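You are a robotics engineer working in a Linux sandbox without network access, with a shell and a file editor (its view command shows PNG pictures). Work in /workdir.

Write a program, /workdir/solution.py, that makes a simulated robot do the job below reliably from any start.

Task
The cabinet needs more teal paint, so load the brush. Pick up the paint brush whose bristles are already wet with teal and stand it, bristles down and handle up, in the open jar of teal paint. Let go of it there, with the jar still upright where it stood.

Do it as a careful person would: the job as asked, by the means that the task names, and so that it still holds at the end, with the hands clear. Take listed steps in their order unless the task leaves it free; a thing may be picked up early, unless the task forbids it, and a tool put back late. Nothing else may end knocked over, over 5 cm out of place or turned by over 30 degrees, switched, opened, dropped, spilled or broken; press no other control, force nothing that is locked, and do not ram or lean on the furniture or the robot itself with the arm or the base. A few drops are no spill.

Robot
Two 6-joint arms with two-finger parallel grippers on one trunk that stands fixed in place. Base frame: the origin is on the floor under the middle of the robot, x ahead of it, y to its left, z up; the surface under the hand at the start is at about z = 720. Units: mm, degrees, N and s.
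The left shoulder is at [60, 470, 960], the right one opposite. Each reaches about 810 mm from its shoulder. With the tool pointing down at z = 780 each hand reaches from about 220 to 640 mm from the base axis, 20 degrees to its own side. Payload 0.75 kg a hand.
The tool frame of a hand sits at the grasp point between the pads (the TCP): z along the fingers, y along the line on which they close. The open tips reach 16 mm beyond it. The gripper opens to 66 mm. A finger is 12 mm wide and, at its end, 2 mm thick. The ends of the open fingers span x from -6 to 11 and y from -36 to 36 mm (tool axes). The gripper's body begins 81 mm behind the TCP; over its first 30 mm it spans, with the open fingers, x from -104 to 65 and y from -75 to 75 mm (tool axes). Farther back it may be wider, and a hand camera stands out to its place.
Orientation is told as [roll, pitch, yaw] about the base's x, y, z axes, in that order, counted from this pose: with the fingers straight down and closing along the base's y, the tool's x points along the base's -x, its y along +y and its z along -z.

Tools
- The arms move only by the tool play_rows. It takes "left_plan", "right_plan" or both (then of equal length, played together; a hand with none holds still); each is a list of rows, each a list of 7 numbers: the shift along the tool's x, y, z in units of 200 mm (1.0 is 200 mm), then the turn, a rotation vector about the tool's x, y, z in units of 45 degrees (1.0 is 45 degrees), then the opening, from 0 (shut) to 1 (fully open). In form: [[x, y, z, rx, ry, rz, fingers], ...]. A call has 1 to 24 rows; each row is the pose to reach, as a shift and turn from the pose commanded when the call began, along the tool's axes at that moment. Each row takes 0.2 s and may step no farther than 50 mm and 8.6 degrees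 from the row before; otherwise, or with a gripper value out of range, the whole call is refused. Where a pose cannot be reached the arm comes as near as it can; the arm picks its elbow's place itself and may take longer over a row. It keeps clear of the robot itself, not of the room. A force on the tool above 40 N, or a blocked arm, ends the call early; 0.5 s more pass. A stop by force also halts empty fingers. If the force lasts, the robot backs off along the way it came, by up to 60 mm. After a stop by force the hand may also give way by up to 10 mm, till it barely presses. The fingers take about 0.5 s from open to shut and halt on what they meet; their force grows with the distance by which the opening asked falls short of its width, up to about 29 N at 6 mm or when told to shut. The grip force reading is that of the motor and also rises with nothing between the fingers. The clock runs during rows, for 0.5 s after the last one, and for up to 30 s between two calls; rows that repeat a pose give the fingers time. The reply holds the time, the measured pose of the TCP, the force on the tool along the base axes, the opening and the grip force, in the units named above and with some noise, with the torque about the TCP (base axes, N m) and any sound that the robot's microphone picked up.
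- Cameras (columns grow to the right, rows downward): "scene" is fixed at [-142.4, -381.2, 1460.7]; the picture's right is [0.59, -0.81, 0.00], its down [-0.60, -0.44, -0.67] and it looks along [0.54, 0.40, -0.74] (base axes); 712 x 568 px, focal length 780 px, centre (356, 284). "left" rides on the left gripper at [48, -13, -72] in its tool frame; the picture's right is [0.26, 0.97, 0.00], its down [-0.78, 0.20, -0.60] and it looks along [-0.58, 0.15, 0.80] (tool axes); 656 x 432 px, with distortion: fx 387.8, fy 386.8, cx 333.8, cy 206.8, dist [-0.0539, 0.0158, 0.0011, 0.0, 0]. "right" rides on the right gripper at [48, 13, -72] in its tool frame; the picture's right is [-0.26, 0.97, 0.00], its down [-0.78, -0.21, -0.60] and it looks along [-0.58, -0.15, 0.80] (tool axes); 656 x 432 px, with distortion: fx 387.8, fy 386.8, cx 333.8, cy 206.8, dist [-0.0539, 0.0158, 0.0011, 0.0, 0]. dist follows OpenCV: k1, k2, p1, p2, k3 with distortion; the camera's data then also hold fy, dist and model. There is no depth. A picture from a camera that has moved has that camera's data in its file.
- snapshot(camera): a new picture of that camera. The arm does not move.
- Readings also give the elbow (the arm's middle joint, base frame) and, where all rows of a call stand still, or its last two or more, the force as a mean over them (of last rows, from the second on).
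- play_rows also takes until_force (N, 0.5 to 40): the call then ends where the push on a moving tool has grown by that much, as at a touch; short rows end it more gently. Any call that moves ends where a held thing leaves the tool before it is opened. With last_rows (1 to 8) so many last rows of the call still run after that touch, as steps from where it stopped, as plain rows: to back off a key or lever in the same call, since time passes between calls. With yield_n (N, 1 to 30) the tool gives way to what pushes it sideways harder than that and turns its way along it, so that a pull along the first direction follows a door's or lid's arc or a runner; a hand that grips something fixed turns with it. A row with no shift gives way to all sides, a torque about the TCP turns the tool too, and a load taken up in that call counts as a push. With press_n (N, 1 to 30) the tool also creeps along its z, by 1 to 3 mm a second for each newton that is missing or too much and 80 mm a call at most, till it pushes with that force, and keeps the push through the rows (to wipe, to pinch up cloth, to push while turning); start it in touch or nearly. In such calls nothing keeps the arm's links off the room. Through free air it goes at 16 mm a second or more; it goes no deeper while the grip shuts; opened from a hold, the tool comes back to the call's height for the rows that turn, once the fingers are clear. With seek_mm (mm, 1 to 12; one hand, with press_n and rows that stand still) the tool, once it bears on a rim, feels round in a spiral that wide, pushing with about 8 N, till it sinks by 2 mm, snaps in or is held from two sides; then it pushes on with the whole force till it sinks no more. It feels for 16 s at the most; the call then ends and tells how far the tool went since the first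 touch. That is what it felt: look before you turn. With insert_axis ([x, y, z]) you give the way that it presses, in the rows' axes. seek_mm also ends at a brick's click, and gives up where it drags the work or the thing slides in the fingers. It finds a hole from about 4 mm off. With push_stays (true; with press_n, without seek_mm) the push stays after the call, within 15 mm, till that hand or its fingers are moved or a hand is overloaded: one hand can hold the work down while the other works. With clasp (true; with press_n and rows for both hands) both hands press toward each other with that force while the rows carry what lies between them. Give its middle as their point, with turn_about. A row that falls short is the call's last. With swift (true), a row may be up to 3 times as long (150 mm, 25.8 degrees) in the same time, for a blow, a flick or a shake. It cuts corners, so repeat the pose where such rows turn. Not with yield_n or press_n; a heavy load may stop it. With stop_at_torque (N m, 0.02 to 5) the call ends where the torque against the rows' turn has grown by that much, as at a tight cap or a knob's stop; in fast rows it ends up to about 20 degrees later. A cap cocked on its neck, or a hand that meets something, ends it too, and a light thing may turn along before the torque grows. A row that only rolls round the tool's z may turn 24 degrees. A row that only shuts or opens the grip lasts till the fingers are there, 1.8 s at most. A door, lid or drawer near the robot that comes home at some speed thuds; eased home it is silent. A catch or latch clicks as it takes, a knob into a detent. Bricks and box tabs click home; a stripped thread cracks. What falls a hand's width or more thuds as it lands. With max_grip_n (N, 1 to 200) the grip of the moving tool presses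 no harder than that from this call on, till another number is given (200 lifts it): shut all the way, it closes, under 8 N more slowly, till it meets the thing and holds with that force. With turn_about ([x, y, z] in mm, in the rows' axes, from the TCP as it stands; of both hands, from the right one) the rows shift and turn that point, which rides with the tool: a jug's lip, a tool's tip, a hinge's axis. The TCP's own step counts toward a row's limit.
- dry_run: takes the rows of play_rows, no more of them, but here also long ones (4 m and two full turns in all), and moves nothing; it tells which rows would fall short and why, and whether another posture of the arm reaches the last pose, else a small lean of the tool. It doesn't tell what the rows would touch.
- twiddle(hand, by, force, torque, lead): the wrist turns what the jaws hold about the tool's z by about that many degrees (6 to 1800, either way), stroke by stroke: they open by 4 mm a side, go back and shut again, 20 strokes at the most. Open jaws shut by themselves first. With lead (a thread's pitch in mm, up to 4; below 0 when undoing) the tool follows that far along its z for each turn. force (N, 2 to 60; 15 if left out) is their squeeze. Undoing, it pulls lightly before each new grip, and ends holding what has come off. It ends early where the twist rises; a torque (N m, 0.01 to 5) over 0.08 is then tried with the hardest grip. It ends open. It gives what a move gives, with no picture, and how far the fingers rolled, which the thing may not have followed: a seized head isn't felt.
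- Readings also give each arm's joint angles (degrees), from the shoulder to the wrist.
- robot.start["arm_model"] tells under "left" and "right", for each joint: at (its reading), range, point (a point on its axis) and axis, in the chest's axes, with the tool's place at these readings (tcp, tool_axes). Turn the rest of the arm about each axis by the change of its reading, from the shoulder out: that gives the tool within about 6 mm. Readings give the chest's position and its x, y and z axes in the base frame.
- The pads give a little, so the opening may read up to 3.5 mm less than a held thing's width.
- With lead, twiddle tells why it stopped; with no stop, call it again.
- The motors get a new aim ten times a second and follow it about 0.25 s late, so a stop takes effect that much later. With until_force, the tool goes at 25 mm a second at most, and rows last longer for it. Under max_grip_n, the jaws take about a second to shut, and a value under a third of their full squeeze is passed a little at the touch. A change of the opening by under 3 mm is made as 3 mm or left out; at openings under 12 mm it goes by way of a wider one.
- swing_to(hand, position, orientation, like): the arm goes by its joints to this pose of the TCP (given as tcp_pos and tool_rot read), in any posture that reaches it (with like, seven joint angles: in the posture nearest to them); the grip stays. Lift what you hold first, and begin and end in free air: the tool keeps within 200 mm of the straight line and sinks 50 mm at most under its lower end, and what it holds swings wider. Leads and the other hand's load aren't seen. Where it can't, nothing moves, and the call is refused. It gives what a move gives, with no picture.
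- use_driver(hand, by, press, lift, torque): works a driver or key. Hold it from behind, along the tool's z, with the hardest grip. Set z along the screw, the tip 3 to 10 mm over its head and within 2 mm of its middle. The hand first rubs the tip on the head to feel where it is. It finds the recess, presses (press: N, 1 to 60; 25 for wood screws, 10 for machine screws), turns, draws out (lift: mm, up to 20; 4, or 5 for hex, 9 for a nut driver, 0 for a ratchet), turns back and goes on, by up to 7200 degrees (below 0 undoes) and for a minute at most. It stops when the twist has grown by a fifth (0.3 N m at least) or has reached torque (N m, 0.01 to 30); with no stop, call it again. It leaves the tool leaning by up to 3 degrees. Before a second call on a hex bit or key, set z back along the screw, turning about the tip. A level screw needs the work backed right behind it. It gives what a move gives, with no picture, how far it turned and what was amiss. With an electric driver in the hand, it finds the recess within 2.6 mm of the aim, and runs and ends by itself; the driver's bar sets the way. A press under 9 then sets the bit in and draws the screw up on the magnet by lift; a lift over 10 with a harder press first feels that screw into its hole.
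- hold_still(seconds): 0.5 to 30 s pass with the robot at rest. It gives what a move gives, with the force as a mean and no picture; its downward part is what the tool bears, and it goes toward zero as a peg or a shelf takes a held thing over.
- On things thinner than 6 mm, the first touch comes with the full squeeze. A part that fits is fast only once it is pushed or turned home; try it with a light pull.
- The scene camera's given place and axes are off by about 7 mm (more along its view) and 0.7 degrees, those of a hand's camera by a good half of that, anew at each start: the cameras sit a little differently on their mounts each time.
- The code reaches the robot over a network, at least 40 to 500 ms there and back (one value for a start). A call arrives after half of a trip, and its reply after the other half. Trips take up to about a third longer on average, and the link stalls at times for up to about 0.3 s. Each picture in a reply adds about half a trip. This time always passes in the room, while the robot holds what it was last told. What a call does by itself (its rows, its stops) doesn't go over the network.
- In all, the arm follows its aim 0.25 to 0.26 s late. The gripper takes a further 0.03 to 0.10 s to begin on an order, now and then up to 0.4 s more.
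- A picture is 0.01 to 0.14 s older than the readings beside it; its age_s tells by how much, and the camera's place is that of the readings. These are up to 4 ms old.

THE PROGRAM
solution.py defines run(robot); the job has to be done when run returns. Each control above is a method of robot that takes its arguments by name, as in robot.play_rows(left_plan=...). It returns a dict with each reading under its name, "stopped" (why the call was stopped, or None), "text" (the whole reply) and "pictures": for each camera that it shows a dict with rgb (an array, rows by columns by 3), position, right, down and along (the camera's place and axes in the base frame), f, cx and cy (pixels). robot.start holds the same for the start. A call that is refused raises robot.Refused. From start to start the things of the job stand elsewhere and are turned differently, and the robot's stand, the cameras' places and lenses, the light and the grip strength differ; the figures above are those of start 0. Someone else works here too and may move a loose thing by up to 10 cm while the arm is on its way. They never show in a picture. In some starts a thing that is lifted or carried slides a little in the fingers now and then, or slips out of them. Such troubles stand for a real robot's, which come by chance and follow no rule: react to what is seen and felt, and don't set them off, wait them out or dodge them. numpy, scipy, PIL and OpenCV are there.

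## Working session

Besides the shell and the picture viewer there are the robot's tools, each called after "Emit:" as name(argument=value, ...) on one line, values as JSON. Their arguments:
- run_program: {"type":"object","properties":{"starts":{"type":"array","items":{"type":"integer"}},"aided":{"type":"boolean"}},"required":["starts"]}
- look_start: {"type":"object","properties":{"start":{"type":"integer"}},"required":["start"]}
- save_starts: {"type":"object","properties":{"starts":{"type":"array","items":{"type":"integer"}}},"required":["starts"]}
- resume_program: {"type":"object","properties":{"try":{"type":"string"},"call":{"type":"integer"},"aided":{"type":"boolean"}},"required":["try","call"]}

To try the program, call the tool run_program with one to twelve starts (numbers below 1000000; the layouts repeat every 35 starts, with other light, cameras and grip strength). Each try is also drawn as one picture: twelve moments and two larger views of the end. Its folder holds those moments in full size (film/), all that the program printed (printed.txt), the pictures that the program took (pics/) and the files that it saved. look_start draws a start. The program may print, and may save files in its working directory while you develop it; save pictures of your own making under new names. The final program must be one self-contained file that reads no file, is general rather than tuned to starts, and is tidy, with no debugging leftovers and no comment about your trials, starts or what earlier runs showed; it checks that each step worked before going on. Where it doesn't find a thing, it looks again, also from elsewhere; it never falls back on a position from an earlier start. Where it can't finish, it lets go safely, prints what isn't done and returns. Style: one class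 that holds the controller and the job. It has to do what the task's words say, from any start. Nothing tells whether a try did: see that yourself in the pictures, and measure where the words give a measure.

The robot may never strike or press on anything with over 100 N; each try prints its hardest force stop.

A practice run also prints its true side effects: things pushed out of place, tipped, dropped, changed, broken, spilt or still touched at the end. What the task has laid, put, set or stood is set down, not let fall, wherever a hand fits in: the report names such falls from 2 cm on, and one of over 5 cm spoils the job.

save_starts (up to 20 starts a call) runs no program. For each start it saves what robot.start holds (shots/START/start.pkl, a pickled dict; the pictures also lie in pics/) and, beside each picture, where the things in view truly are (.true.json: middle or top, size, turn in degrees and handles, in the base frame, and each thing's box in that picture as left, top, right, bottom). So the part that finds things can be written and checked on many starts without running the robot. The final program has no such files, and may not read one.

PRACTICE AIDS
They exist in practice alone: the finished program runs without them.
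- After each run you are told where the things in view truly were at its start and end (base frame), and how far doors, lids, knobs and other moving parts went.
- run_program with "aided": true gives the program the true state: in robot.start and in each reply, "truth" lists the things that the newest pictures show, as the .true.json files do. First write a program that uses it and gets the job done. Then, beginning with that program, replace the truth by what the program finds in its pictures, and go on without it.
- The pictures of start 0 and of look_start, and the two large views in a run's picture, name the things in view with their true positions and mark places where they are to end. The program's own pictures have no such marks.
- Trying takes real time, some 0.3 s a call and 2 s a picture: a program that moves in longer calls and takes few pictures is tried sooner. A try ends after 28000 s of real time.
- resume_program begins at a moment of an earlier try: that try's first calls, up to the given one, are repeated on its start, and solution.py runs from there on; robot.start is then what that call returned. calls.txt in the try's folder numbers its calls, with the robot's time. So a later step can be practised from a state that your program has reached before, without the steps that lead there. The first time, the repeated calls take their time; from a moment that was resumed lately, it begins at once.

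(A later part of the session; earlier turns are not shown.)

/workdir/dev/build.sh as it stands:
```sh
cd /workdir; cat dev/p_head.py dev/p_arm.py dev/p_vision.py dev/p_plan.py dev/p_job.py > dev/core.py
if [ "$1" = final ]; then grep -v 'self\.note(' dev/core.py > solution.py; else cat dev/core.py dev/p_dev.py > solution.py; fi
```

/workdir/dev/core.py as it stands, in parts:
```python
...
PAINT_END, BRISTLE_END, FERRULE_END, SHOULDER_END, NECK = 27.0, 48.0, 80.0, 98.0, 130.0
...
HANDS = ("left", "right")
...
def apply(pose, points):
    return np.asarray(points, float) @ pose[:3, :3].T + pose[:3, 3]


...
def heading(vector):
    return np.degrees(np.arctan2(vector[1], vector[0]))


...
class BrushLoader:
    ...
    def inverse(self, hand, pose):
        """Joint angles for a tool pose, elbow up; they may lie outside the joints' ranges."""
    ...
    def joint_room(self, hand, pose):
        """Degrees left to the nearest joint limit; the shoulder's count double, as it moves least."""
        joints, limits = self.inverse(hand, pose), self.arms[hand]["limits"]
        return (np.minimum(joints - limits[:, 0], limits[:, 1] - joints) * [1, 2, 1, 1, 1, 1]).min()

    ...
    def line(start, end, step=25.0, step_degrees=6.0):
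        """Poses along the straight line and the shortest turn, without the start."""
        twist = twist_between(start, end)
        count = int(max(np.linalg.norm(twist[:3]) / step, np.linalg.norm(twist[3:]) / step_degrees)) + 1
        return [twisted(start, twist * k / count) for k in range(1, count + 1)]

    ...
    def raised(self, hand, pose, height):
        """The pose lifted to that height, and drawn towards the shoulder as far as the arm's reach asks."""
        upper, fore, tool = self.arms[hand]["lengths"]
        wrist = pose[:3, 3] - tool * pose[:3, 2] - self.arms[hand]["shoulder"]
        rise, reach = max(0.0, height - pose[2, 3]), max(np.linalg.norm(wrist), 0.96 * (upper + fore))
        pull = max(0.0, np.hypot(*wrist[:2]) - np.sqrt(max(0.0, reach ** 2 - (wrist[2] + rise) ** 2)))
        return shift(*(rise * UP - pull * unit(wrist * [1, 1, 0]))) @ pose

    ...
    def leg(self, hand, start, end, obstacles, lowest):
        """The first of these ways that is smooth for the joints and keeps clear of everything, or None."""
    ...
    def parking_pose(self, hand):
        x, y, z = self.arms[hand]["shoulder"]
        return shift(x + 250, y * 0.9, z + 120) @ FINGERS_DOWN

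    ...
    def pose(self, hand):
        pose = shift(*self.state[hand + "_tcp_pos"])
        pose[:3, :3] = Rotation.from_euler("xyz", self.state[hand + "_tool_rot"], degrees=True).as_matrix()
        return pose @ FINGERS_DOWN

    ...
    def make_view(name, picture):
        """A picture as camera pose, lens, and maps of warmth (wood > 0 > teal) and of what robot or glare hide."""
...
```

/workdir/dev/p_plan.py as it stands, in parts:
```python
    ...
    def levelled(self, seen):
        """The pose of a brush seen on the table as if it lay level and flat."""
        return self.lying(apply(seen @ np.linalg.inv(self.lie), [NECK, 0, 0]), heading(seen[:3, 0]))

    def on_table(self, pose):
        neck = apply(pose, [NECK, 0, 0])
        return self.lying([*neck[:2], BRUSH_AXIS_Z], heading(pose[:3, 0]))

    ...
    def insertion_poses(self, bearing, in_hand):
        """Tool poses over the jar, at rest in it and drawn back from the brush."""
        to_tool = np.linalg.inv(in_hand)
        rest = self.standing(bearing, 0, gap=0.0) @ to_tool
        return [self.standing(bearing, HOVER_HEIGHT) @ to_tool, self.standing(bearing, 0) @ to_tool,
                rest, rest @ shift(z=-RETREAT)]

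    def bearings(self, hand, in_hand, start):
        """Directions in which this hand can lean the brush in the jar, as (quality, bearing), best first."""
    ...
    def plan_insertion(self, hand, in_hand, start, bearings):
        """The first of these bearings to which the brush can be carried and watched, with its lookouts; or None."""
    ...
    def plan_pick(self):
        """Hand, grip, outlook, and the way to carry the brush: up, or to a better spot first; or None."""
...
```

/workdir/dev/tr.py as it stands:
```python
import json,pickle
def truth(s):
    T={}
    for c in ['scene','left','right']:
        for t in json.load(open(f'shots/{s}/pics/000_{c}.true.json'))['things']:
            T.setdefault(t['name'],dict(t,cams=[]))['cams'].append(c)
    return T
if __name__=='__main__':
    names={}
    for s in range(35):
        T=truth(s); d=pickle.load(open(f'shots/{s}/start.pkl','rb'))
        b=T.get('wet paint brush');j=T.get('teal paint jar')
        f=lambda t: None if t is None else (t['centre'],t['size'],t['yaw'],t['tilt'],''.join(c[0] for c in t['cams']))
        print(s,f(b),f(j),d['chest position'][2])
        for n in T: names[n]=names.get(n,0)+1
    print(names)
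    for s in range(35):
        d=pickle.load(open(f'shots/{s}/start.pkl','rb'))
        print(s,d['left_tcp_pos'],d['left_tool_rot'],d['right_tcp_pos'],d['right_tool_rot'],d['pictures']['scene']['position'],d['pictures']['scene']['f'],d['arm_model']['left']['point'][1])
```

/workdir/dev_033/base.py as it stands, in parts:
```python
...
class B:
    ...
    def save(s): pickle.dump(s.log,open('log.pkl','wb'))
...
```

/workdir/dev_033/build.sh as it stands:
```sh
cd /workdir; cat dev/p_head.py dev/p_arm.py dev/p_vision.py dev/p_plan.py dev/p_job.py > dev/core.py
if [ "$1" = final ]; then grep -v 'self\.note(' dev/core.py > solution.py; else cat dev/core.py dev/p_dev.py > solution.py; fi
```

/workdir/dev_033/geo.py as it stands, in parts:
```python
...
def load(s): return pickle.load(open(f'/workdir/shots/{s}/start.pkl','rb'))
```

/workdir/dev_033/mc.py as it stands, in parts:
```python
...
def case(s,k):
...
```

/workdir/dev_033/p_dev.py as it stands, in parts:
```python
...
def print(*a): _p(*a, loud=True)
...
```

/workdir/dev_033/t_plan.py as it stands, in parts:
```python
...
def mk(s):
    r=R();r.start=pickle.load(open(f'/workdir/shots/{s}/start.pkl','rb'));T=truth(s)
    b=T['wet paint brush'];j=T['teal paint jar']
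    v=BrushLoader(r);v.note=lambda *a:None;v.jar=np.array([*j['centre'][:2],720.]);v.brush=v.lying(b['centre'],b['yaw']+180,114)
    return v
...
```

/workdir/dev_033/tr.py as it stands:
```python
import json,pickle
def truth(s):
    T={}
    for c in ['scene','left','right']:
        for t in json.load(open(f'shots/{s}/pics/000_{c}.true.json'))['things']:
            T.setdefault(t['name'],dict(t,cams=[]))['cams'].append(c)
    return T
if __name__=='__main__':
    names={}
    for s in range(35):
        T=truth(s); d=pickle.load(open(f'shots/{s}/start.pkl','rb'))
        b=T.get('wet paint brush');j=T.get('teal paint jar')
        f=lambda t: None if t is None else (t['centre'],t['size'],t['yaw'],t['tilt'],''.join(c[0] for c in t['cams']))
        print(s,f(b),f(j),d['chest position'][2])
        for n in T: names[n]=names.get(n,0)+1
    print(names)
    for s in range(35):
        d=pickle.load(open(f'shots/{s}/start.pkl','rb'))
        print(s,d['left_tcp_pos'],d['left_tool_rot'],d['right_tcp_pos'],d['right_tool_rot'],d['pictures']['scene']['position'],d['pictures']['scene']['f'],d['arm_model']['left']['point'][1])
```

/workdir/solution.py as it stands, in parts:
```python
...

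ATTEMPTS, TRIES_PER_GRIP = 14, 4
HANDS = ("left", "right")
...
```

View /workdir/runs/036_start2259/film.png

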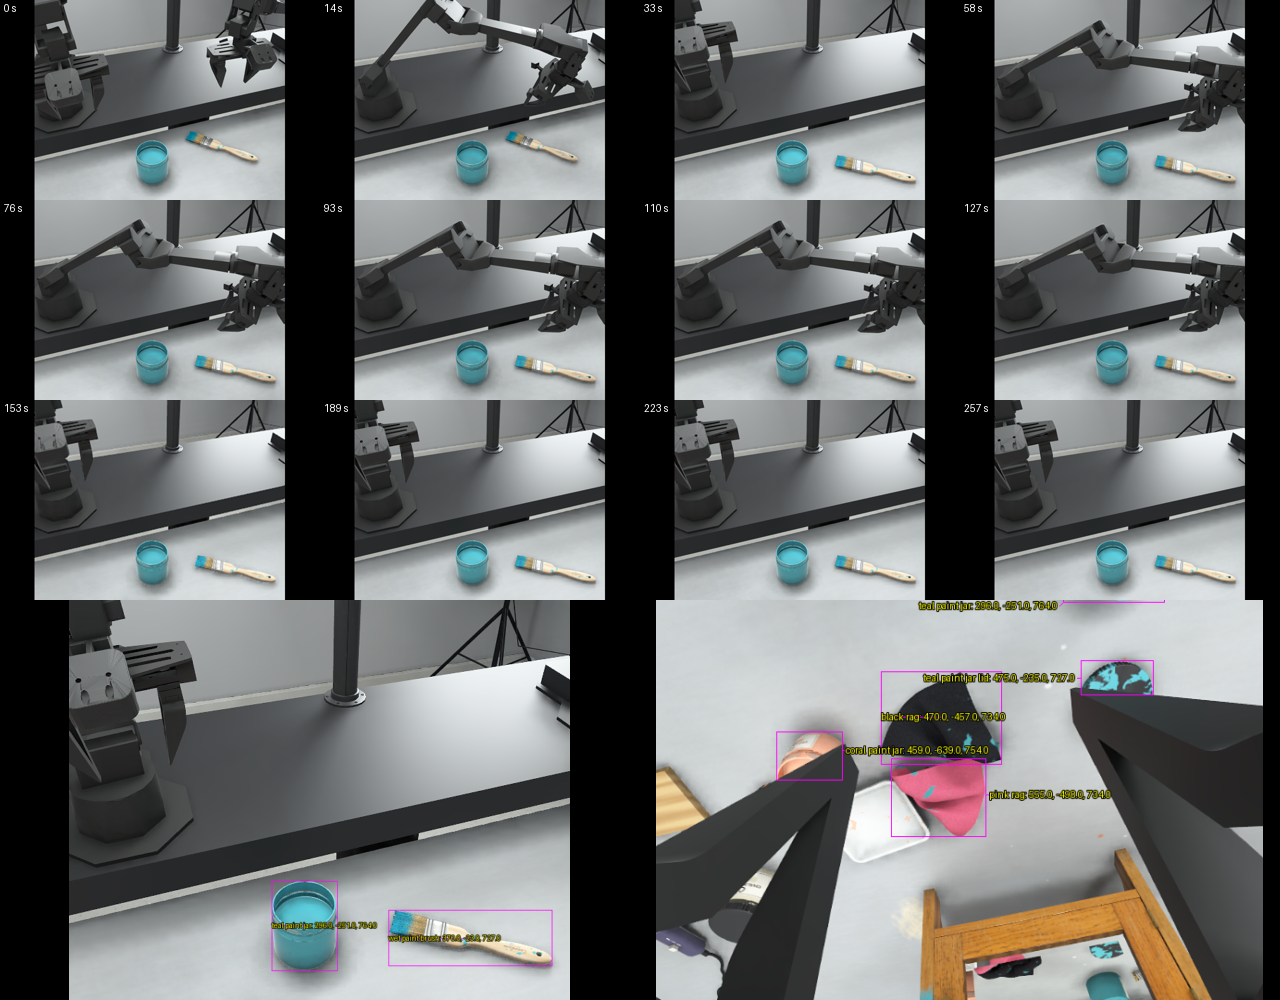

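```bash
cd /workdir && cut -c1-220 runs/036_start2259/calls.txt | head -80; ls runs/036_start2259 runs/036_start2259/pics | head -60; cat dev/p_dev.py
```

```text
1 0.2 s snapshot
2 8.2 s play_rows
3 12.9 s play_rows
4 13.3 s snapshot
5 13.9 s snapshot
6 16.4 s play_rows
7 16.8 s snapshot
8 18.6 s play_rows
9 19.7 s play_rows
10 20.7 s play_rows
11 21.9 s play_rows
12 22.2 s snapshot
13 24.0 s play_rows
14 26.4 s play_rows
15 27.9 s play_rows
16 33.1 s play_rows
17 33.5 s snapshot
18 40.0 s play_rows
19 40.4 s snapshot
20 41.1 s snapshot
21 42.9 s play_rows
22 44.1 s play_rows
23 45.6 s play_rows
24 50.1 s play_rows
25 50.4 s snapshot
26 57.1 s play_rows
27 57.4 s snapshot
28 58.1 s snapshot
29 60.0 s play_rows
30 61.2 s play_rows
31 62.6 s play_rows
32 67.1 s play_rows
33 67.5 s snapshot
34 74.5 s play_rows
35 74.9 s snapshot
36 75.6 s snapshot
37 77.5 s play_rows
38 78.7 s play_rows
39 80.2 s play_rows
40 84.7 s play_rows
41 85.0 s snapshot
42 92.0 s play_rows
43 92.4 s snapshot
44 93.1 s snapshot
45 94.9 s play_rows
46 96.1 s play_rows
47 97.6 s play_rows
48 102.0 s play_rows
49 102.4 s snapshot
50 109.0 s play_rows
51 109.3 s snapshot
52 110.1 s snapshot
53 111.9 s play_rows
54 113.2 s play_rows
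55 114.7 s play_rows
56 119.1 s play_rows
57 119.5 s snapshot
58 126.1 s play_rows
59 126.4 s snapshot
60 127.1 s snapshot
61 129.0 s play_rows
62 130.2 s play_rows
63 131.7 s play_rows
64 136.3 s play_rows
65 136.7 s snapshot
66 143.1 s play_rows
67 143.5 s snapshot
68 144.2 s snapshot
69 146.0 s play_rows
70 147.3 s play_rows
71 148.7 s play_rows
72 153.2 s play_rows
73 153.6 s snapshot
74 160.4 s play_rows
75 160.7 s snapshot
76 161.4 s snapshot
77 163.3 s play_rows
78 164.7 s play_rows
79 166.1 s play_rows
80 170.6 s play_rows
runs/036_start2259:
calls.txt
film
film.png
pics
printed.txt
solution.py

runs/036_start2259/pics:
000_left.json
000_left.png
000_right.json
000_right.png
000_scene.json
000_scene.png
001_scene.json
001_scene.png
005_right.json
005_right.png
007_scene.json
007_scene.png
009_right.json
009_right.png
015_right.json
015_right.png
022_scene.json
022_scene.png
025_right.json
025_right.png
026_scene.json
026_scene.png
032_scene.json
032_scene.png
035_right.json
035_right.png
036_scene.json
036_scene.png
042_scene.json
042_scene.png
045_right.json
045_right.png
046_scene.json
046_scene.png
052_scene.json
052_scene.png
055_right.json
055_right.png
056_scene.json
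056_scene.png
062_scene.json
062_scene.png
065_right.json
065_right.png
066_scene.json
066_scene.png
072_scene.json
072_scene.png
075_right.json
075_right.png
076_scene.json


import pickle as _pk, builtins as _b
np.set_printoptions(precision=1, suppress=True, linewidth=200)
_LOG = []
_F = open('log.txt', 'w')
def _p(*a, loud=False):
    _b.print(*a, file=_F, flush=True)
    if loud: _b.print(*a)
def print(*a): _p(*a, loud=True)
def _true(rep, tag='', loud=False):
    T = {t['name']: t for t in rep.get("truth") or []}
    t, j = T.get('wet paint brush'), T.get('teal paint jar')
    s = ''
    if t:
        s += f"{t['centre']} yaw {t['yaw']} tilt {t['tilt']} z {t['foot_top_z']}"
        if j and t['tilt'] > 30:
            c, y, e = np.array(t['centre']), np.radians(t['yaw']), np.radians(t['tilt'])
            h = -np.array([np.cos(y), np.sin(y)])
            d = c[:2] - 114 * np.cos(e) * h - j['centre'][:2]
            s += f" tip along {d @ h:.1f} across {h[0]*d[1]-h[1]*d[0]:.1f}"
    if j: s += f" jar {j['centre']}"
    if s: _p('    TRUE', tag, s, loud=loud)
def _note(self, kind, a, b, c):
    t = self.state.get("time", 0)
    if kind == "follow":
        e = (self.pose(a) - b)[:3, 3]
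        _p(f"  {t} mv {a[0]} n{c} to {b[:3,3].round()} err {e} {np.linalg.norm(twist_between(b, self.pose(a))[3:]):.1f}d F {self.state[a+'_force']} op {self.opening(a)} {self.state['stopped'] or ''}",
              [l for l in self.state['text'].split('\n') if not l.startswith(('left_', 'right_', 'time', 'chest', 'left joints', 'right joints'))] or '')
    elif kind == "plan":
        _p(f"{t} PLAN {a} station {b[0,3]:.0f} tilt {np.degrees(np.arcsin(-b[0,2])):.0f} roll {np.degrees(np.arcsin(b[2,1])):.0f} side {int(b[1,1]<0)} to {c[-1][:3,3].round()} jar {self.jar} neck {apply(self.brush,[NECK,0,0])} yaw {heading(self.brush[:3,0]):.0f}")
    elif kind == "grasp":
        _p(f"{t} GRASP neck {apply(b,[NECK,0,0])} yaw {heading(b[:3,0]):.1f}")
    elif kind == "shut":
        _p(f"{t} SHUT opening {self.opening(a)} want {c:.1f} grip {self.state[a+'_grasp_force']} tcp {self.pose(a)[:3,3]} F {self.state[a+'_force']}")
    elif kind == "stage":
        _p(f"{t} STAGE {c[0]} miss {c[1]:.1f} tip-jar {b[:3,3]-self.jar} axis {(b[:3,0]*100).round()} nudge {c[2]}")
    elif kind == "joint":
        _p(f"{t} JOINT {[v['name'] for v in a]} agree {c[0]} change {c[1]}")
        for v in a: _LOG.append((kind, v['index'], v['pose'], b))
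    elif kind == "stands":
        _p(f"{t} STANDS {[v['name'] for v in a]} score {c:.2f} lean {np.degrees(np.arccos(b[2,0])):.0f}")
        for v in a: _LOG.append((kind, v['index'], v['pose'], b))
    elif kind == "seat":
        _p(f"{t} SEAT slight {c[0]:.2f} best {c[1]:.2f} change {c[2]} centre {apply(b,[114,0,0])} axis {(b[:3,0]*100).round()}")
        _LOG.append((kind, a['index'], a['pose'], b))
    elif kind == "peek":
        if self.robot.start.get("truth") is not None:
            _true(self.robot.snapshot(camera="scene" if c == "end" else OTHER[a]), c, loud=False)
    else:
        where = None if b is None else (b[:3, 3] if kind.startswith('jar') else apply(b, [NECK, 0, 0]))
        _p(f"    {kind} {a['name']}#{a['index']} {c:.2f} {where if kind.endswith('fit') or c < 0.5 else ''}")
        if b is not None: _LOG.append((kind, a['index'], a['pose'], b))
BrushLoader.note = _note
_PICS = []
def _look(self, camera):
    rep = self.robot.snapshot(camera=camera)
    _PICS.append((camera, rep["pictures"][camera]))
    _true(rep)
    return dict(self.make_view(camera, rep["pictures"][camera]), index=len(_PICS) - 1)
BrushLoader.look = _look
_run = run
def run(robot):
    try: _run(robot)
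    finally: _pk.dump((_PICS, _LOG), open('log.pkl', 'wb'))
_PLAYS = []
_play = BrushLoader.play
def _play_logged(self, hand, twists, **options):
    before = self.state
    try: _play(self, hand, twists, **options)
    finally:
        keep = lambda s: {k: v for k, v in s.items() if k not in ('pictures', 'arm_model', 'truth')}
        _PLAYS.append((hand, [np.array(t) for t in twists], keep(before), keep(self.state), self.holder))
        _pk.dump((_PLAYS, self.arms), open('plays.pkl', 'wb'))
BrushLoader.play = _play_logged
```

```bash
cd /workdir && python3 -c "
from PIL import Image
d='runs/036_start2259/pics/'
ims=[Image.open(d+n+'.png').convert('RGB') for n in ['005_right','009_right','015_right','025_right']]
W,H=ims[0].size
o=Image.new('RGB',(2*W,2*H))
for i,m in enumerate(ims): o.paste(m,((i%2)*W,(i//2)*H))
o.save('/tmp/v.png')
"; ls runs/036_start2259/film; ls dev
```

```text
00_0s.png
01_14s.png
02_33s.png
03_58s.png
04_76s.png
05_93s.png
06_110s.png
07_127s.png
08_153s.png
09_189s.png
10_223s.png
11_257s.png
base.py
build.sh
core.py
e1.py
e10.py
e2.py
e3.py
e4.py
e5.py
e6.py
e7.py
e8.py
e9.py
ed.py
edge.py
geo.py
gl.py
lint.py
m0.png
m1.png
m2.png
m3.png
mc.pkl
mc.py
mont.py
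nud.py
o.png
ov.py
p_arm.py
p_dev.py
p_head.py
p_job.py
p_plan.py
p_vision.py
pm.py
reg.py
reg2.py
setup50.py
setup90.py
setup_edge.py
slips.py
sum.sh
t4.py
t_edge.py
t_fp.py
t_lo.py
t_pb.py
t_plan.py
t_rim.py
t_seat.py
t_st.py
t_vis.py
tmp.py
tr.py
w.py
x_lift.py
x_rel.py
x_res.py
```

View /tmp/v.png

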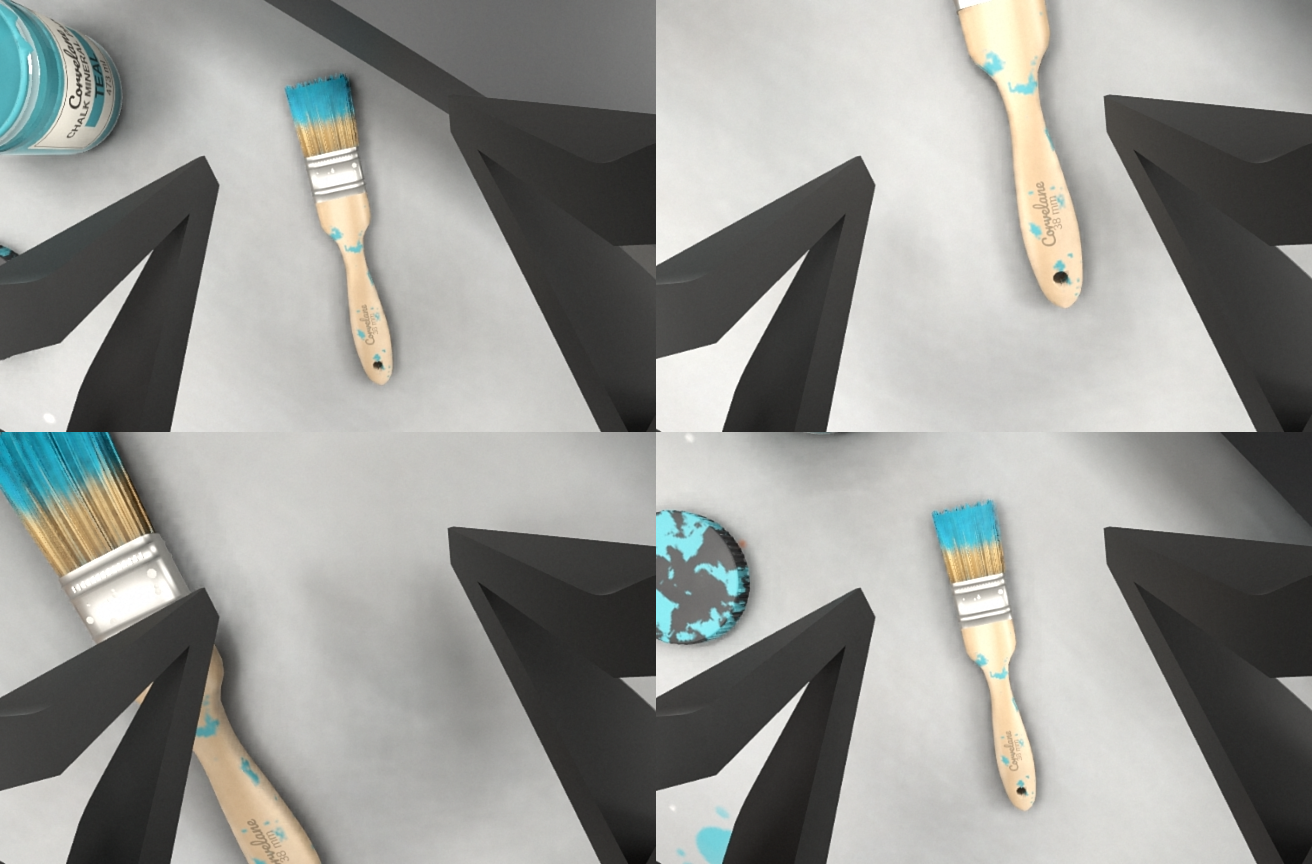

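```bash
cd /workdir && sh dev/build.sh && cat dev/t_plan.py | head -60; cat dev/ed.py; cat dev/mc.py | head -80
```

```text
import sys,time,pickle
sys.path.insert(0,'/workdir/dev')
from tr import truth
exec(open('/workdir/dev/core.py').read())
class R: pass
def mk(s):
    r=R();r.start=pickle.load(open(f'/workdir/shots/{s}/start.pkl','rb'));T=truth(s)
    b=T['wet paint brush'];j=T['teal paint jar']
    v=BrushLoader(r);v.note=lambda *a:None;v.jar=np.array([*j['centre'][:2],720.]);v.brush=v.lying(b['centre'],b['yaw']+180,114)
    return v
if __name__=='__main__':
  for s in (map(int,sys.argv[1:]) if sys.argv[1:] else range(35)):
    v=mk(s);t=time.time();p=v.plan_grasp(v.brush)
    if not p: print(s,'NONE');continue
    h,g,o=p[:3];ih=np.linalg.inv(g);lift=p[3];be,pair=v.plan_insertion(h,ih,lift[-1],v.bearings(h,ih,lift[-1]))
    print(s,h[0],'tilt',round(np.degrees(np.arcsin(-g[0,2]))),'roll',round(np.degrees(np.arcsin(g[2,1]))),'side',int(g[1,1]<0),v.inverse(h,v.brush@g).round().astype(int),round(v.clearance(h,v.brush@g)),'be',be,v.inverse(h,v.insertion_poses(be,ih)[0]).round().astype(int),[round(heading(np.cross(x[:3,1],UP))) for x in pair],f'{time.time()-t:.1f}s')
H,A,V,P,J=['dev/p_%s.py'%n for n in ('head','arm','vision','plan','job')]
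_T={}
def _get(p):
    if p not in _T: _T[p]=open(p).read()
    return _T[p]
def sub(path, old, new):
    s=_get(path)
    if s.count(old)!=1: print('!!! SKIPPED',path,repr(old[:70]),s.count(old)); return
    _T[path]=s.replace(old,new); open(path,'w').write(_T[path])
def between(path, a, b, new):
    s=_get(path)
    try: i=s.index(a); j=s.index(b,i) if b else len(s)
    except ValueError: print('!!! SKIPPED',path,repr(a[:60]),repr(b)); return
    _T[path]=s[:i]+new+s[j:]; open(path,'w').write(_T[path])
import os; os.environ['OMP_NUM_THREADS']=os.environ['OPENBLAS_NUM_THREADS']='1'
import sys,time,pickle
sys.path.insert(0,'/workdir/dev')
from t_plan import *
from multiprocessing import Pool
def others(s):
    out=[]
    for n,t in truth(s).items():
        if n in('wet paint brush','teal paint jar') or 'size' not in t or t['centre'][2]>800: continue
        L,W=t['size'][:2]; y=np.radians(t.get('yaw',0))
        for a in np.linspace(-(L-W)/2,(L-W)/2,7): out.append([t['centre'][0]+a*np.cos(y),t['centre'][1]+a*np.sin(y),727,W/2])
    return np.array(out) if out else np.array([[9e3,0,0,1]])
def case(s,k):
    v=mk(s); rng=np.random.default_rng(s*100+k); ob=others(s)
    if k==99: v.jar=np.array([419,-44,720.]); v.brush=v.lying([446.5,41,727],-5); k=0
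    while k:
        a,d,t=rng.uniform(0,360),rng.uniform(50,95),rng.uniform(-18,18)
        c=apply(v.brush,[114,0,0]); mv=d*turn(2,a)[:3,0]
        if k%6==5:
            old=v.jar; v.jar=old+mv; sp=v.brush_spheres(v.brush)
            if v.gap_to_jar(sp)>12 and v.gap_to_jar(ob)>8 and v.jar[0]>235: break
            v.jar=old; continue
        b=v.lying(c+mv,heading(v.brush[:3,0])+t,114); sp=v.brush_spheres(b)
        if v.gap_to_jar(sp)>12 and v.gap_between(sp,ob)>8 and (c+mv)[0]>240 and sp[:,0].min()>140: v.brush=b; break
    v.is_free=lambda b: v.gap_between(v.brush_spheres(b),ob)>22
    for h in HANDS:
        p=v.parking_pose(h); v.state=dict(v.state); v.state[h+'_tcp_pos']=p[:3,3]; v.state[h+'_tool_rot']=[0,0,0]
    return v
def one(a):
    v=case(*a); t=time.time()
    p=v.plan_pick(); r='NONE'
    if p: h,g,o,way=p; r='shunt' if way[-1][2,3]<820 else 'direct'
    if r!='NONE':
        if not v.route(h,v.pose(h),o,v.in_the_way(h)): r+='-noroute'
        r+=f' {h[0]} st {g[0,3]:.0f} tilt {np.degrees(np.arcsin(-g[0,2])):.0f} roll {np.degrees(np.arcsin(g[2,1])):.0f}'
    return a,r,time.time()-t,apply(v.brush,[NECK,0,0])[:2].round(),round(heading(v.brush[:3,0])),v.jar[:2].round()
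if __name__=='__main__':
    n=int(sys.argv[1]); cases=[(s,k) for s in range(35) for k in range(n)]
    if len(sys.argv)>2: cases=[tuple(map(int,x.split(','))) for x in sys.argv[2:]]
    with Pool(os.cpu_count()) as p: res=p.map(one,cases,1)
    pickle.dump(res,open('dev/mc.pkl','wb'))
    from collections import Counter
    print(Counter(r[1].split()[0] for r in res),'max time',round(max(r[2] for r in res)),'rolled',sum('roll' in r[1] and abs(int(r[1].split()[-1]))>0 for r in res))
    for r in res:
        if not r[1].startswith('direct ') and (len(sys.argv)>2 or not r[1].startswith('shunt ')): print(r[0],r[1],f'{r[2]:.0f}s','neck',r[3],'yaw',r[4],'jar',r[5])
```

Emit:
resume_program(try="036_start2259", call=0)

```text
refused: call: 1 to 120 in that try
```

```bash
cd /workdir && sh dev/build.sh && sed -i 's/^ATTEMPTS, TRIES_PER_GRIP = 14, 4/ATTEMPTS, TRIES_PER_GRIP = 1, 4/' solution.py && grep -n "^ATTEMPTS" solution.py
```

```text
62:ATTEMPTS, TRIES_PER_GRIP = 1, 4
```

Emit:
resume_program(try="036_start2259", call=16)

```text
start 2259: the program crashed; ended at 34 s after 1 calls; force stops 0; side effects: brush was dragged, not carried; picture: runs/037_start2259/film.png
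truly, at the start (base frame, mm): wet paint brush middle [278.0, -16.0, 727.0], turned -136.0 degrees; teal paint jar middle [296.0, -251.0, 764.0], turned -140.0 degrees; black rag middle [470.0, -457.0, 734.0], its own corners [[495.0, -451.0, 721.0], [501.0, -396.0, 721.0], [393.0, -424.0, 721.0], [474.0, -555.0, 721.0]], 42% lying open; teal paint jar lid middle [475.0, -235.0, 727.0], turned -90.0 degrees; pink rag middle [555.0, -498.0, 734.0], its own corners [[552.0, -524.0, 721.0], [498.0, -535.0, 721.0], [516.0, -424.0, 721.0], [654.0, -493.0, 721.0]], 42% lying open; coral paint jar middle [459.0, -639.0, 754.0], turned -50.0 degrees; used stir stick middle [440.0, 270.0, 722.0], turned -85.0 degrees; white paint tray middle [581.0, -607.0, 730.0], turned -81.0 degrees; mirror door middle [779.0, -398.0, 971.0], turned to 0.0 degrees (shut 0.0, open 120.0)
truly, at the end (base frame, mm): wet paint brush middle [370.0, -23.0, 727.0], turned -126.0 degrees; teal paint jar middle [296.0, -251.0, 764.0], turned -140.0 degrees; black rag middle [470.0, -457.0, 734.0], its own corners [[495.0, -451.0, 721.0], [501.0, -396.0, 721.0], [393.0, -424.0, 721.0], [474.0, -555.0, 721.0]], 42% lying open; used stir stick middle [440.0, 270.0, 722.0], turned -85.0 degrees; coral paint jar middle [459.0, -639.0, 754.0], turned -50.0 degrees; teal paint jar lid middle [475.0, -235.0, 727.0], turned -90.0 degrees; pink rag middle [555.0, -498.0, 734.0], its own corners [[552.0, -524.0, 721.0], [498.0, -535.0, 721.0], [516.0, -424.0, 721.0], [654.0, -493.0, 721.0]], 42% lying open; sanding block middle [550.0, 300.0, 735.0], turned -75.0 degrees
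truly, parts that move: mirror door turns from 0 (shut) to 120 (open) degrees: 0 at the start, 0 to 0 on the way, 0 at the end
Traceback (most recent call last):
  File "solution.py", line 1408, in run
    try: _run(robot)
         ~~~~^^^^^^^
  File "solution.py", line 1344, in run
    BrushLoader(robot).run()
    ~~~~~~~~~~~~~~~~~~~~~~^^
  File "solution.py", line 1334, in run
    if self.succeeds(self.attempt):
       ~~~~~~~~~~~~~^^^^^^^^^^^^^^
  File "solution.py", line 1326, in succeeds
    step()
    ~~~~^^
  File "solution.py", line 1302, in attempt
    self.pick_up()
    ~~~~~~~~~~~~^^
  File "solution.py", line 1115, in pick_up
    hand, grip, way, seen = self.line_up()
                            ~~~~~~~~~~~~^^
  File "solution.py", line 996, in line_up
    plan = self.plan_pick()
  File "solution.py", line 927, in plan_pick
    plan = self.plan_grasp(self.brush, gap) or self.plan_shunt(gap, spots)
           ~~~~~~~~~~~~~~~^^^^^^^^^^^^^^^^^
  File "solution.py", line 856, in plan_grasp
    if self.can_reach(hand, outlook) and self.plan_insertion(hand, np.linalg.inv(grip), lift[-1], bearings):
                                         ~~~~~~~~~~~~~~~~~~~^^^^^^^^^^^^^^^^^^^^^^^^^^^^^^^^^^^^^^^^^^^^^^^
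  File "solution.py", line 839, in plan_insertion
    pair = self.lookout_pair(hand, bearing, in_hand)
  File "solution.py", line 815, in lookout_pair
    from_scene = heading(self.jar - self.robot.start["pictures"]["scene"]["position"])
                                    ~~~~~~~~~~~~~~~~~~~~~~~~~~~~^^^^^^^^^
KeyError: 'scene'
```

Emit:
resume_program(try="036_start2259", call=17)

```text
start 2259: the program ran to its end; ended at 51 s after 8 calls; force stops 0; side effects: brush was dragged, not carried; picture: runs/038_start2259/film.png
truly, at the start (base frame, mm): wet paint brush middle [278.0, -16.0, 727.0], turned -136.0 degrees; teal paint jar middle [296.0, -251.0, 764.0], turned -140.0 degrees; black rag middle [470.0, -457.0, 734.0], its own corners [[495.0, -451.0, 721.0], [501.0, -396.0, 721.0], [393.0, -424.0, 721.0], [474.0, -555.0, 721.0]], 42% lying open; teal paint jar lid middle [475.0, -235.0, 727.0], turned -90.0 degrees; pink rag middle [555.0, -498.0, 734.0], its own corners [[552.0, -524.0, 721.0], [498.0, -535.0, 721.0], [516.0, -424.0, 721.0], [654.0, -493.0, 721.0]], 42% lying open; coral paint jar middle [459.0, -639.0, 754.0], turned -50.0 degrees; used stir stick middle [440.0, 270.0, 722.0], turned -85.0 degrees; white paint tray middle [581.0, -607.0, 730.0], turned -81.0 degrees; mirror door middle [779.0, -398.0, 971.0], turned to 0.0 degrees (shut 0.0, open 120.0)
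truly, at the end (base frame, mm): wet paint brush middle [370.0, -23.0, 727.0], turned -126.0 degrees; teal paint jar middle [296.0, -251.0, 764.0], turned -140.0 degrees; black rag middle [470.0, -457.0, 734.0], its own corners [[495.0, -451.0, 721.0], [501.0, -396.0, 721.0], [393.0, -424.0, 721.0], [474.0, -555.0, 721.0]], 42% lying open; used stir stick middle [440.0, 270.0, 722.0], turned -85.0 degrees; water mister trigger middle [690.0, 369.0, 900.0], turned to -0.0 degrees (shut 0.0, open 20.0); coral paint jar middle [459.0, -639.0, 754.0], turned -50.0 degrees; teal paint jar lid middle [475.0, -235.0, 727.0], turned -90.0 degrees; pink rag middle [555.0, -498.0, 734.0], its own corners [[552.0, -524.0, 721.0], [498.0, -535.0, 721.0], [516.0, -424.0, 721.0], [654.0, -493.0, 721.0]], 42% lying open; sanding block middle [550.0, 300.0, 735.0], turned -75.0 degrees
truly, parts that move: mirror door turns from 0 (shut) to 120 (open) degrees: 0 at the start, 0 to 0 on the way, 0 at the end; water mister trigger turns from 0 (shut) to 20 (open) degrees: -0 at the start, -0 to -0 on the way, -0 at the end
Setback: a pose is out of the arm's reach.
Not done: the brush is not seen standing in the jar.
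```

```bash
cd /workdir && cat runs/038_start2259/log.txt | cut -c1-220; cat > /tmp/a.py <<'E'
import sys,pickle
sys.path.insert(0,'/workdir/dev')
from t_plan import *
np.set_printoptions(precision=1,suppress=True,linewidth=200)
pics,log=pickle.load(open('runs/038_start2259/log.pkl','rb'))
plays,arms=pickle.load(open('runs/038_start2259/plays.pkl','rb'))
v=mk(19); v.arms=arms
for l in log: print(l[0],l[1],apply(l[3],[NECK,0,0]) if not l[0].startswith('jar') else l[3][:3,3], heading(l[3][:3,0]))
print(arms['right'])
E
python3 /tmp/a.py
```

```text
    jar scene#0 0.99 
    jarfit scene#0 82.00 [ 287.5 -258.4  720.5]
    brush scene#0 0.99 
    brushfit scene#0 102.00 [366.5 -15.  726.9]
33.5 PLAN right station 135 tilt 10 roll 0 side 0 to [345. -47. 985.] jar [ 287.5 -258.4  720. ] neck [366.5 -15.  727. ] yaw 54
  40.9 mv r n19 to [336. -56. 907.] err [0.3 1.  0.1] 0.6d F [-18.1, -27.6, -3.8] op 65.9  
    brush right#1 0.91 
    brushfit right#1 90.00 [396.8 -12.6 723.7]
    jar scene#2 1.00 
    jarfit scene#2 82.00 [ 290.1 -259.1  724.2]
Setback: a pose is out of the arm's reach.
  45.2 mv r n2 to [331. -63. 945.] err [ 0.1  0.6 -2.1] 0.2d F [11.4, 16.9, -1.7] op 65.9  
  51.2 mv r n18 to [ 310. -423. 1080.] err [-3.  -4.2  7. ] 1.1d F [11.6, 2.9, 8.0] op 65.9  
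Not done: the brush is not seen standing in the jar.
jar 0 [ 288. -258.  720.] 0.0
jarfit 0 [ 287.5 -258.4  720.5] -0.00011167501020011104
brush 0 [366.9 -17.1 727. ] 52.0
brushfit 0 [366.5 -15.  726.9] 53.7616770785843
brush 1 [400.  -13.2 713. ] 52.0
brushfit 1 [396.8 -12.6 723.7] 51.698909061771886
jar 2 [ 294.5 -260.4  730.8] 0.0
jarfit 2 [ 290.1 -259.1  724.2] -0.00022653481306526038
{'shoulder': array([  60.2, -470. ,  960. ]), 'lengths': [np.float64(305.84415966305454), np.float64(300.0017833280329), np.float64(199.80650640056746)], 'crank': np.float64(15.809567174143403), 'sign': np.float64(1.0), 'limits': array([[-175. ,  175. ],
       [-104. ,   70. ],
       [  25.8,  178. ],
       [-175. ,  175. ],
       [   8. ,  126. ],
       [-175. ,  175. ]])}
```

```bash
cd /workdir && cat > dev/t_reach.py <<'E'
import os; os.environ['OMP_NUM_THREADS']=os.environ['OPENBLAS_NUM_THREADS']='1'
import sys
sys.path.insert(0,'/workdir/dev')
from mc import *
def margin(v,h,p):
    u,f,t=v.arms[h]['lengths']; return u+f-np.linalg.norm(p[:3,3]-t*p[:3,2]-v.arms[h]['shoulder'])
def one(a):
    v=case(*a); t=time.time(); p=v.plan_pick()
    if not p: return a,'NONE',0,0,0,0,time.time()-t
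    h,g,o,way=p; kind='shunt' if way[-1][2,3]<820 else 'direct'
    m2=margin(v,h,way[-1])
    if kind=='direct':
        ih=np.linalg.inv(g); be,_=v.plan_insertion(h,ih,way[-1],v.bearings(h,ih,way[-1]))
        m2=min(margin(v,h,q) for q in v.insertion_poses(be,ih)[:3])
    return a,kind,margin(v,h,v.brush@g),m2,v.joint_room(h,v.brush@g),np.degrees(np.arcsin(-g[0,2])),time.time()-t
if __name__=='__main__':
    cases=[(s,k) for s in range(35) for k in range(int(sys.argv[1]))]
    with Pool(os.cpu_count()) as p: res=p.map(one,cases,1)
    from collections import Counter
    print(Counter(r[1] for r in res),'k0',Counter(r[1] for r in res if r[0][1]==0),'max t',max(r[6] for r in res))
    ok=[r for r in res if r[1]!='NONE']
    for i,n in ((2,'grasp margin'),(3,'later margin'),(4,'room'),(5,'tilt')):
        print(n,np.percentile([r[i] for r in ok],[0,2,5,10,25,50]).round(1))
    for r in res:
        if r[1]=='NONE' or r[2]<30 or r[3]<25: print(r[0],r[1],*[round(x) for x in r[2:]])
E
nproc; time python3 dev/t_reach.py 8
```

```text
2
Counter({'direct': 255, 'shunt': 25}) k0 Counter({'direct': 33, 'shunt': 2}) max t 23.83067488670349
grasp margin [ 21.9  24.   26.9  36.8  64.6 115.1]
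later margin [21.6 31.1 42.9 54.5 66.9 85.7]
room [ 7.   7.7  8.2  9.3 14.3 24.7]
tilt [-28. -15.  -0.  10.  15.  20.]
(1, 0) direct 29 79 10 25 1
(2, 3) direct 25 249 9 15 1
(11, 0) direct 27 347 16 15 1
(11, 1) direct 26 203 17 10 1
(11, 3) shunt 42 22 26 0 2
(11, 5) direct 27 283 16 15 1
(14, 0) direct 22 96 8 10 1
(14, 4) direct 27 95 11 15 1
(14, 5) direct 22 187 8 10 0
(18, 6) direct 25 67 10 10 0
(23, 0) direct 25 240 9 15 1
(23, 4) direct 24 333 9 10 1
(23, 5) direct 25 158 9 15 0
(23, 6) direct 22 220 8 10 0
(23, 7) direct 25 220 10 10 1
(27, 5) direct 183 25 28 20 1
(29, 0) direct 22 209 8 10 1
(29, 2) direct 118 23 30 20 1
(29, 5) direct 22 282 8 10 1
(29, 6) direct 186 23 28 20 1
(29, 7) direct 114 23 35 20 1
(30, 3) direct 24 178 9 10 1
(34, 2) direct 27 104 11 15 1
real	2m38.325s
user	5m12.738s
sys	0m0.425s
```

```bash
cd /workdir && cat >> /tmp/a.py <<'E'
v.jar=np.array([287.5,-258.4,720]); v.brush=v.on_table(log[3][3])
for h in HANDS:
    p=v.parking_pose(h); v.state=dict(v.state); v.state[h+'_tcp_pos']=p[:3,3]; v.state[h+'_tool_rot']=[0,0,0]
h,g,o,way=v.plan_pick()
def margin(v,h,p):
    u,f,t=v.arms[h]['lengths']; return u+f-np.linalg.norm(p[:3,3]-t*p[:3,2]-v.arms[h]['shoulder'])
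print(h,v.inverse(h,v.brush@g),margin(v,h,v.brush@g),v.inverse(h,o))
seen=v.levelled(log[5][3])
gr=v.on_table(seen)@g
ab=v.raised(h,gr,gr[2,3]+75)
print(v.inverse(h,gr),margin(v,h,gr),v.inverse(h,ab),margin(v,h,ab))
v.state=plays[0][3]
print(v.leg(h,v.pose(h),ab,None,0.0) is None)
for p in v.line(v.pose(h),ab): print(v.inverse(h,p))
v.brush=v.on_table(seen)
for hh in HANDS:
    p=v.parking_pose(hh); v.state=dict(v.state); v.state[hh+'_tcp_pos']=p[:3,3]; v.state[hh+'_tool_rot']=[0,0,0]
v.table_views=[dict(v.make_view(c,p)) for c,p in pics]
h,g,o,way=v.plan_pick(); print(h,g.round(2),way[-1][:3,3],margin(v,h,v.brush@g))
E
python3 /tmp/a.py | tail -n +17
```

```text
True
[ 55.3  56.   30.8   1.3 116.    2.3]
[ 54.8  58.6  28.4   1.  112.5   2.2]
[ 54.4  61.8  25.2   0.7 109.4   2. ]
[999. 999. 999. 999. 999. 999.]
[999. 999. 999. 999. 999. 999.]
right [[ -1.    0.    0.  132.5]
 [  0.    1.    0.    0. ]
 [ -0.    0.   -1.    9. ]
 [  0.    0.    0.    1. ]] [397.  -10.1 736. ] 34.90255369444469
```

```bash
cd /workdir && python3 /tmp/a.py | sed -n 14,17p; cat dev/p_job.py | sed -n 58,135p
```

```text
       [-175. ,  175. ]])}
right [55.9 63.2 43.3  0.4 83.5  2.1] 17.355610966187328 [ 55.9  53.   33.9   1.1 119.1   2.5]
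[999. 999. 999. 999. 999. 999.] -2.055081681078832 [999. 999. 999. 999. 999. 999.] -2.0550816810811057
True
        return dict(view, pose=shift(*self.jar) @ np.linalg.inv(jar) @ view["pose"], nudge=nudge)

    # ------------------------------------------------------------------ taking and laying down the brush

    def line_up(self):
        """Plan the grasp and confirm it from the hand's camera; plans anew if the brush has been moved."""
        for _ in range(4):
            plan = self.plan_pick()
            if plan is None:
                self.park_both()
                self.table_views.append(self.look("scene"))
                plan = self.plan_pick()
            if plan is None:
                raise Setback("neither hand can take the brush where it lies")
            hand, grip, outlook, way = plan
            self.note("plan", hand, grip, way)
            self.park(OTHER[hand])
            self.travel(hand, outlook)
            view = self.look(hand)
            seen = self.find_lying_brush(view, apply(self.brush, [BRISTLE_END, 0, 0]))
            if seen is None:
                raise Setback("the brush is no longer where it was seen")
            self.table_views.append(view)
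            change = twist_between(self.brush, self.on_table(seen))
            if np.linalg.norm(change[:2]) < 50 and abs(change[5]) < 15:
                self.sight_jar("scene")
                self.lie = ON_EDGE if abs(seen[2, 1]) > 0.7 else FLAT
                return hand, grip, way, self.levelled(seen)
            print("The brush has been moved.")
            self.brush = self.on_table(seen)
        raise Setback("the brush keeps being moved")

    def close_look(self, hand, expected):
        """The brush's pose from close by, where the picture shows only a part of it."""
        view = self.look(hand)
        neck, yaw = apply(expected, [NECK, 0, 0]), heading(expected[:3, 0])
        steps = np.arange(-21, 22, 3.0)
        poses = np.array([self.lying(neck + [dx, dy, dz], yaw + turned)
                          for dx, dy, dz, turned in itertools.product(steps, steps, (-8, 0, 8), (-4, 0, 4))])
        seen = self.confirm_lying_brush(view, poses @ self.lie, 0.2, 28)
        if seen is None:
            raise Setback("the brush is not under the hand")
        return self.levelled(seen)

    def grasp(self, hand, grip, brush):
        """Come down in stages, correcting by sight, rest the fingertips on the table and close."""
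        station = apply(grip, FINGER_CORNERS.mean(axis=0))[0]
        half_width = np.interp(station, BRUSH_STATIONS, BRUSH_HALF_WIDTHS)
        width = 2 * (half_width if self.lie is FLAT else BRUSH_HALF_THICKNESS)
        above = self.raised(hand, self.on_table(brush) @ grip, (self.on_table(brush) @ grip)[2, 3] + 75)
        self.move(hand, self.leg(hand, self.pose(hand), above, None, 0.0) or self.line(self.pose(hand), above))
        before = self.close_look(hand, brush)
        self.settle(hand, shift(z=30) @ before @ grip)
        brush = self.close_look(hand, before)
        self.brush = self.on_table(brush)
        self.note("grasp", hand, brush, grip)
        if np.linalg.norm(apply(brush - before, [NECK, 0, 0])[:2]) > 14:
            raise Setback("the brush has been moved under the hand")
        if abs(brush[2, 3] - BRUSH_AXIS_Z) > 22:
            raise Setback("the brush does not lie on the table")
        self.fingers[hand] = min(1.0, (width + 30) / FULL_OPENING)
        self.settle(hand, shift(z=16) @ brush @ grip)
        self.touch_down(hand, brush @ grip, 8.0)
        self.set_fingers(hand, 0.0, 4)
        self.note("shut", hand, None, width)
        if not width - 7 < self.opening(hand) < width + 9:
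            raise Setback("the fingers did not close on the brush's handle")
        self.holder = hand
        self.seat = self.in_hand = np.linalg.inv(grip) @ self.lie
        self.tried_bearings = []

    def check_grip(self, hand):
        """Look from the holding hand whether the brush has swung down, rolled or slid between the fingers."""
        view, tool = self.look(hand), self.pose(hand)
        roll = turn(0, 90 if self.opening(hand) < LEAST_NECK_WIDTH else 0)
        swings = np.array([PADS @ turn(1, swing) for swing in range(0, 360, 6)])
        swings = swings[(tool @ swings)[:, 2, 0] > (tool @ self.seat)[2, 0] - 0.2]
        slides = [shift(-station, aside, sag) @ roll
```

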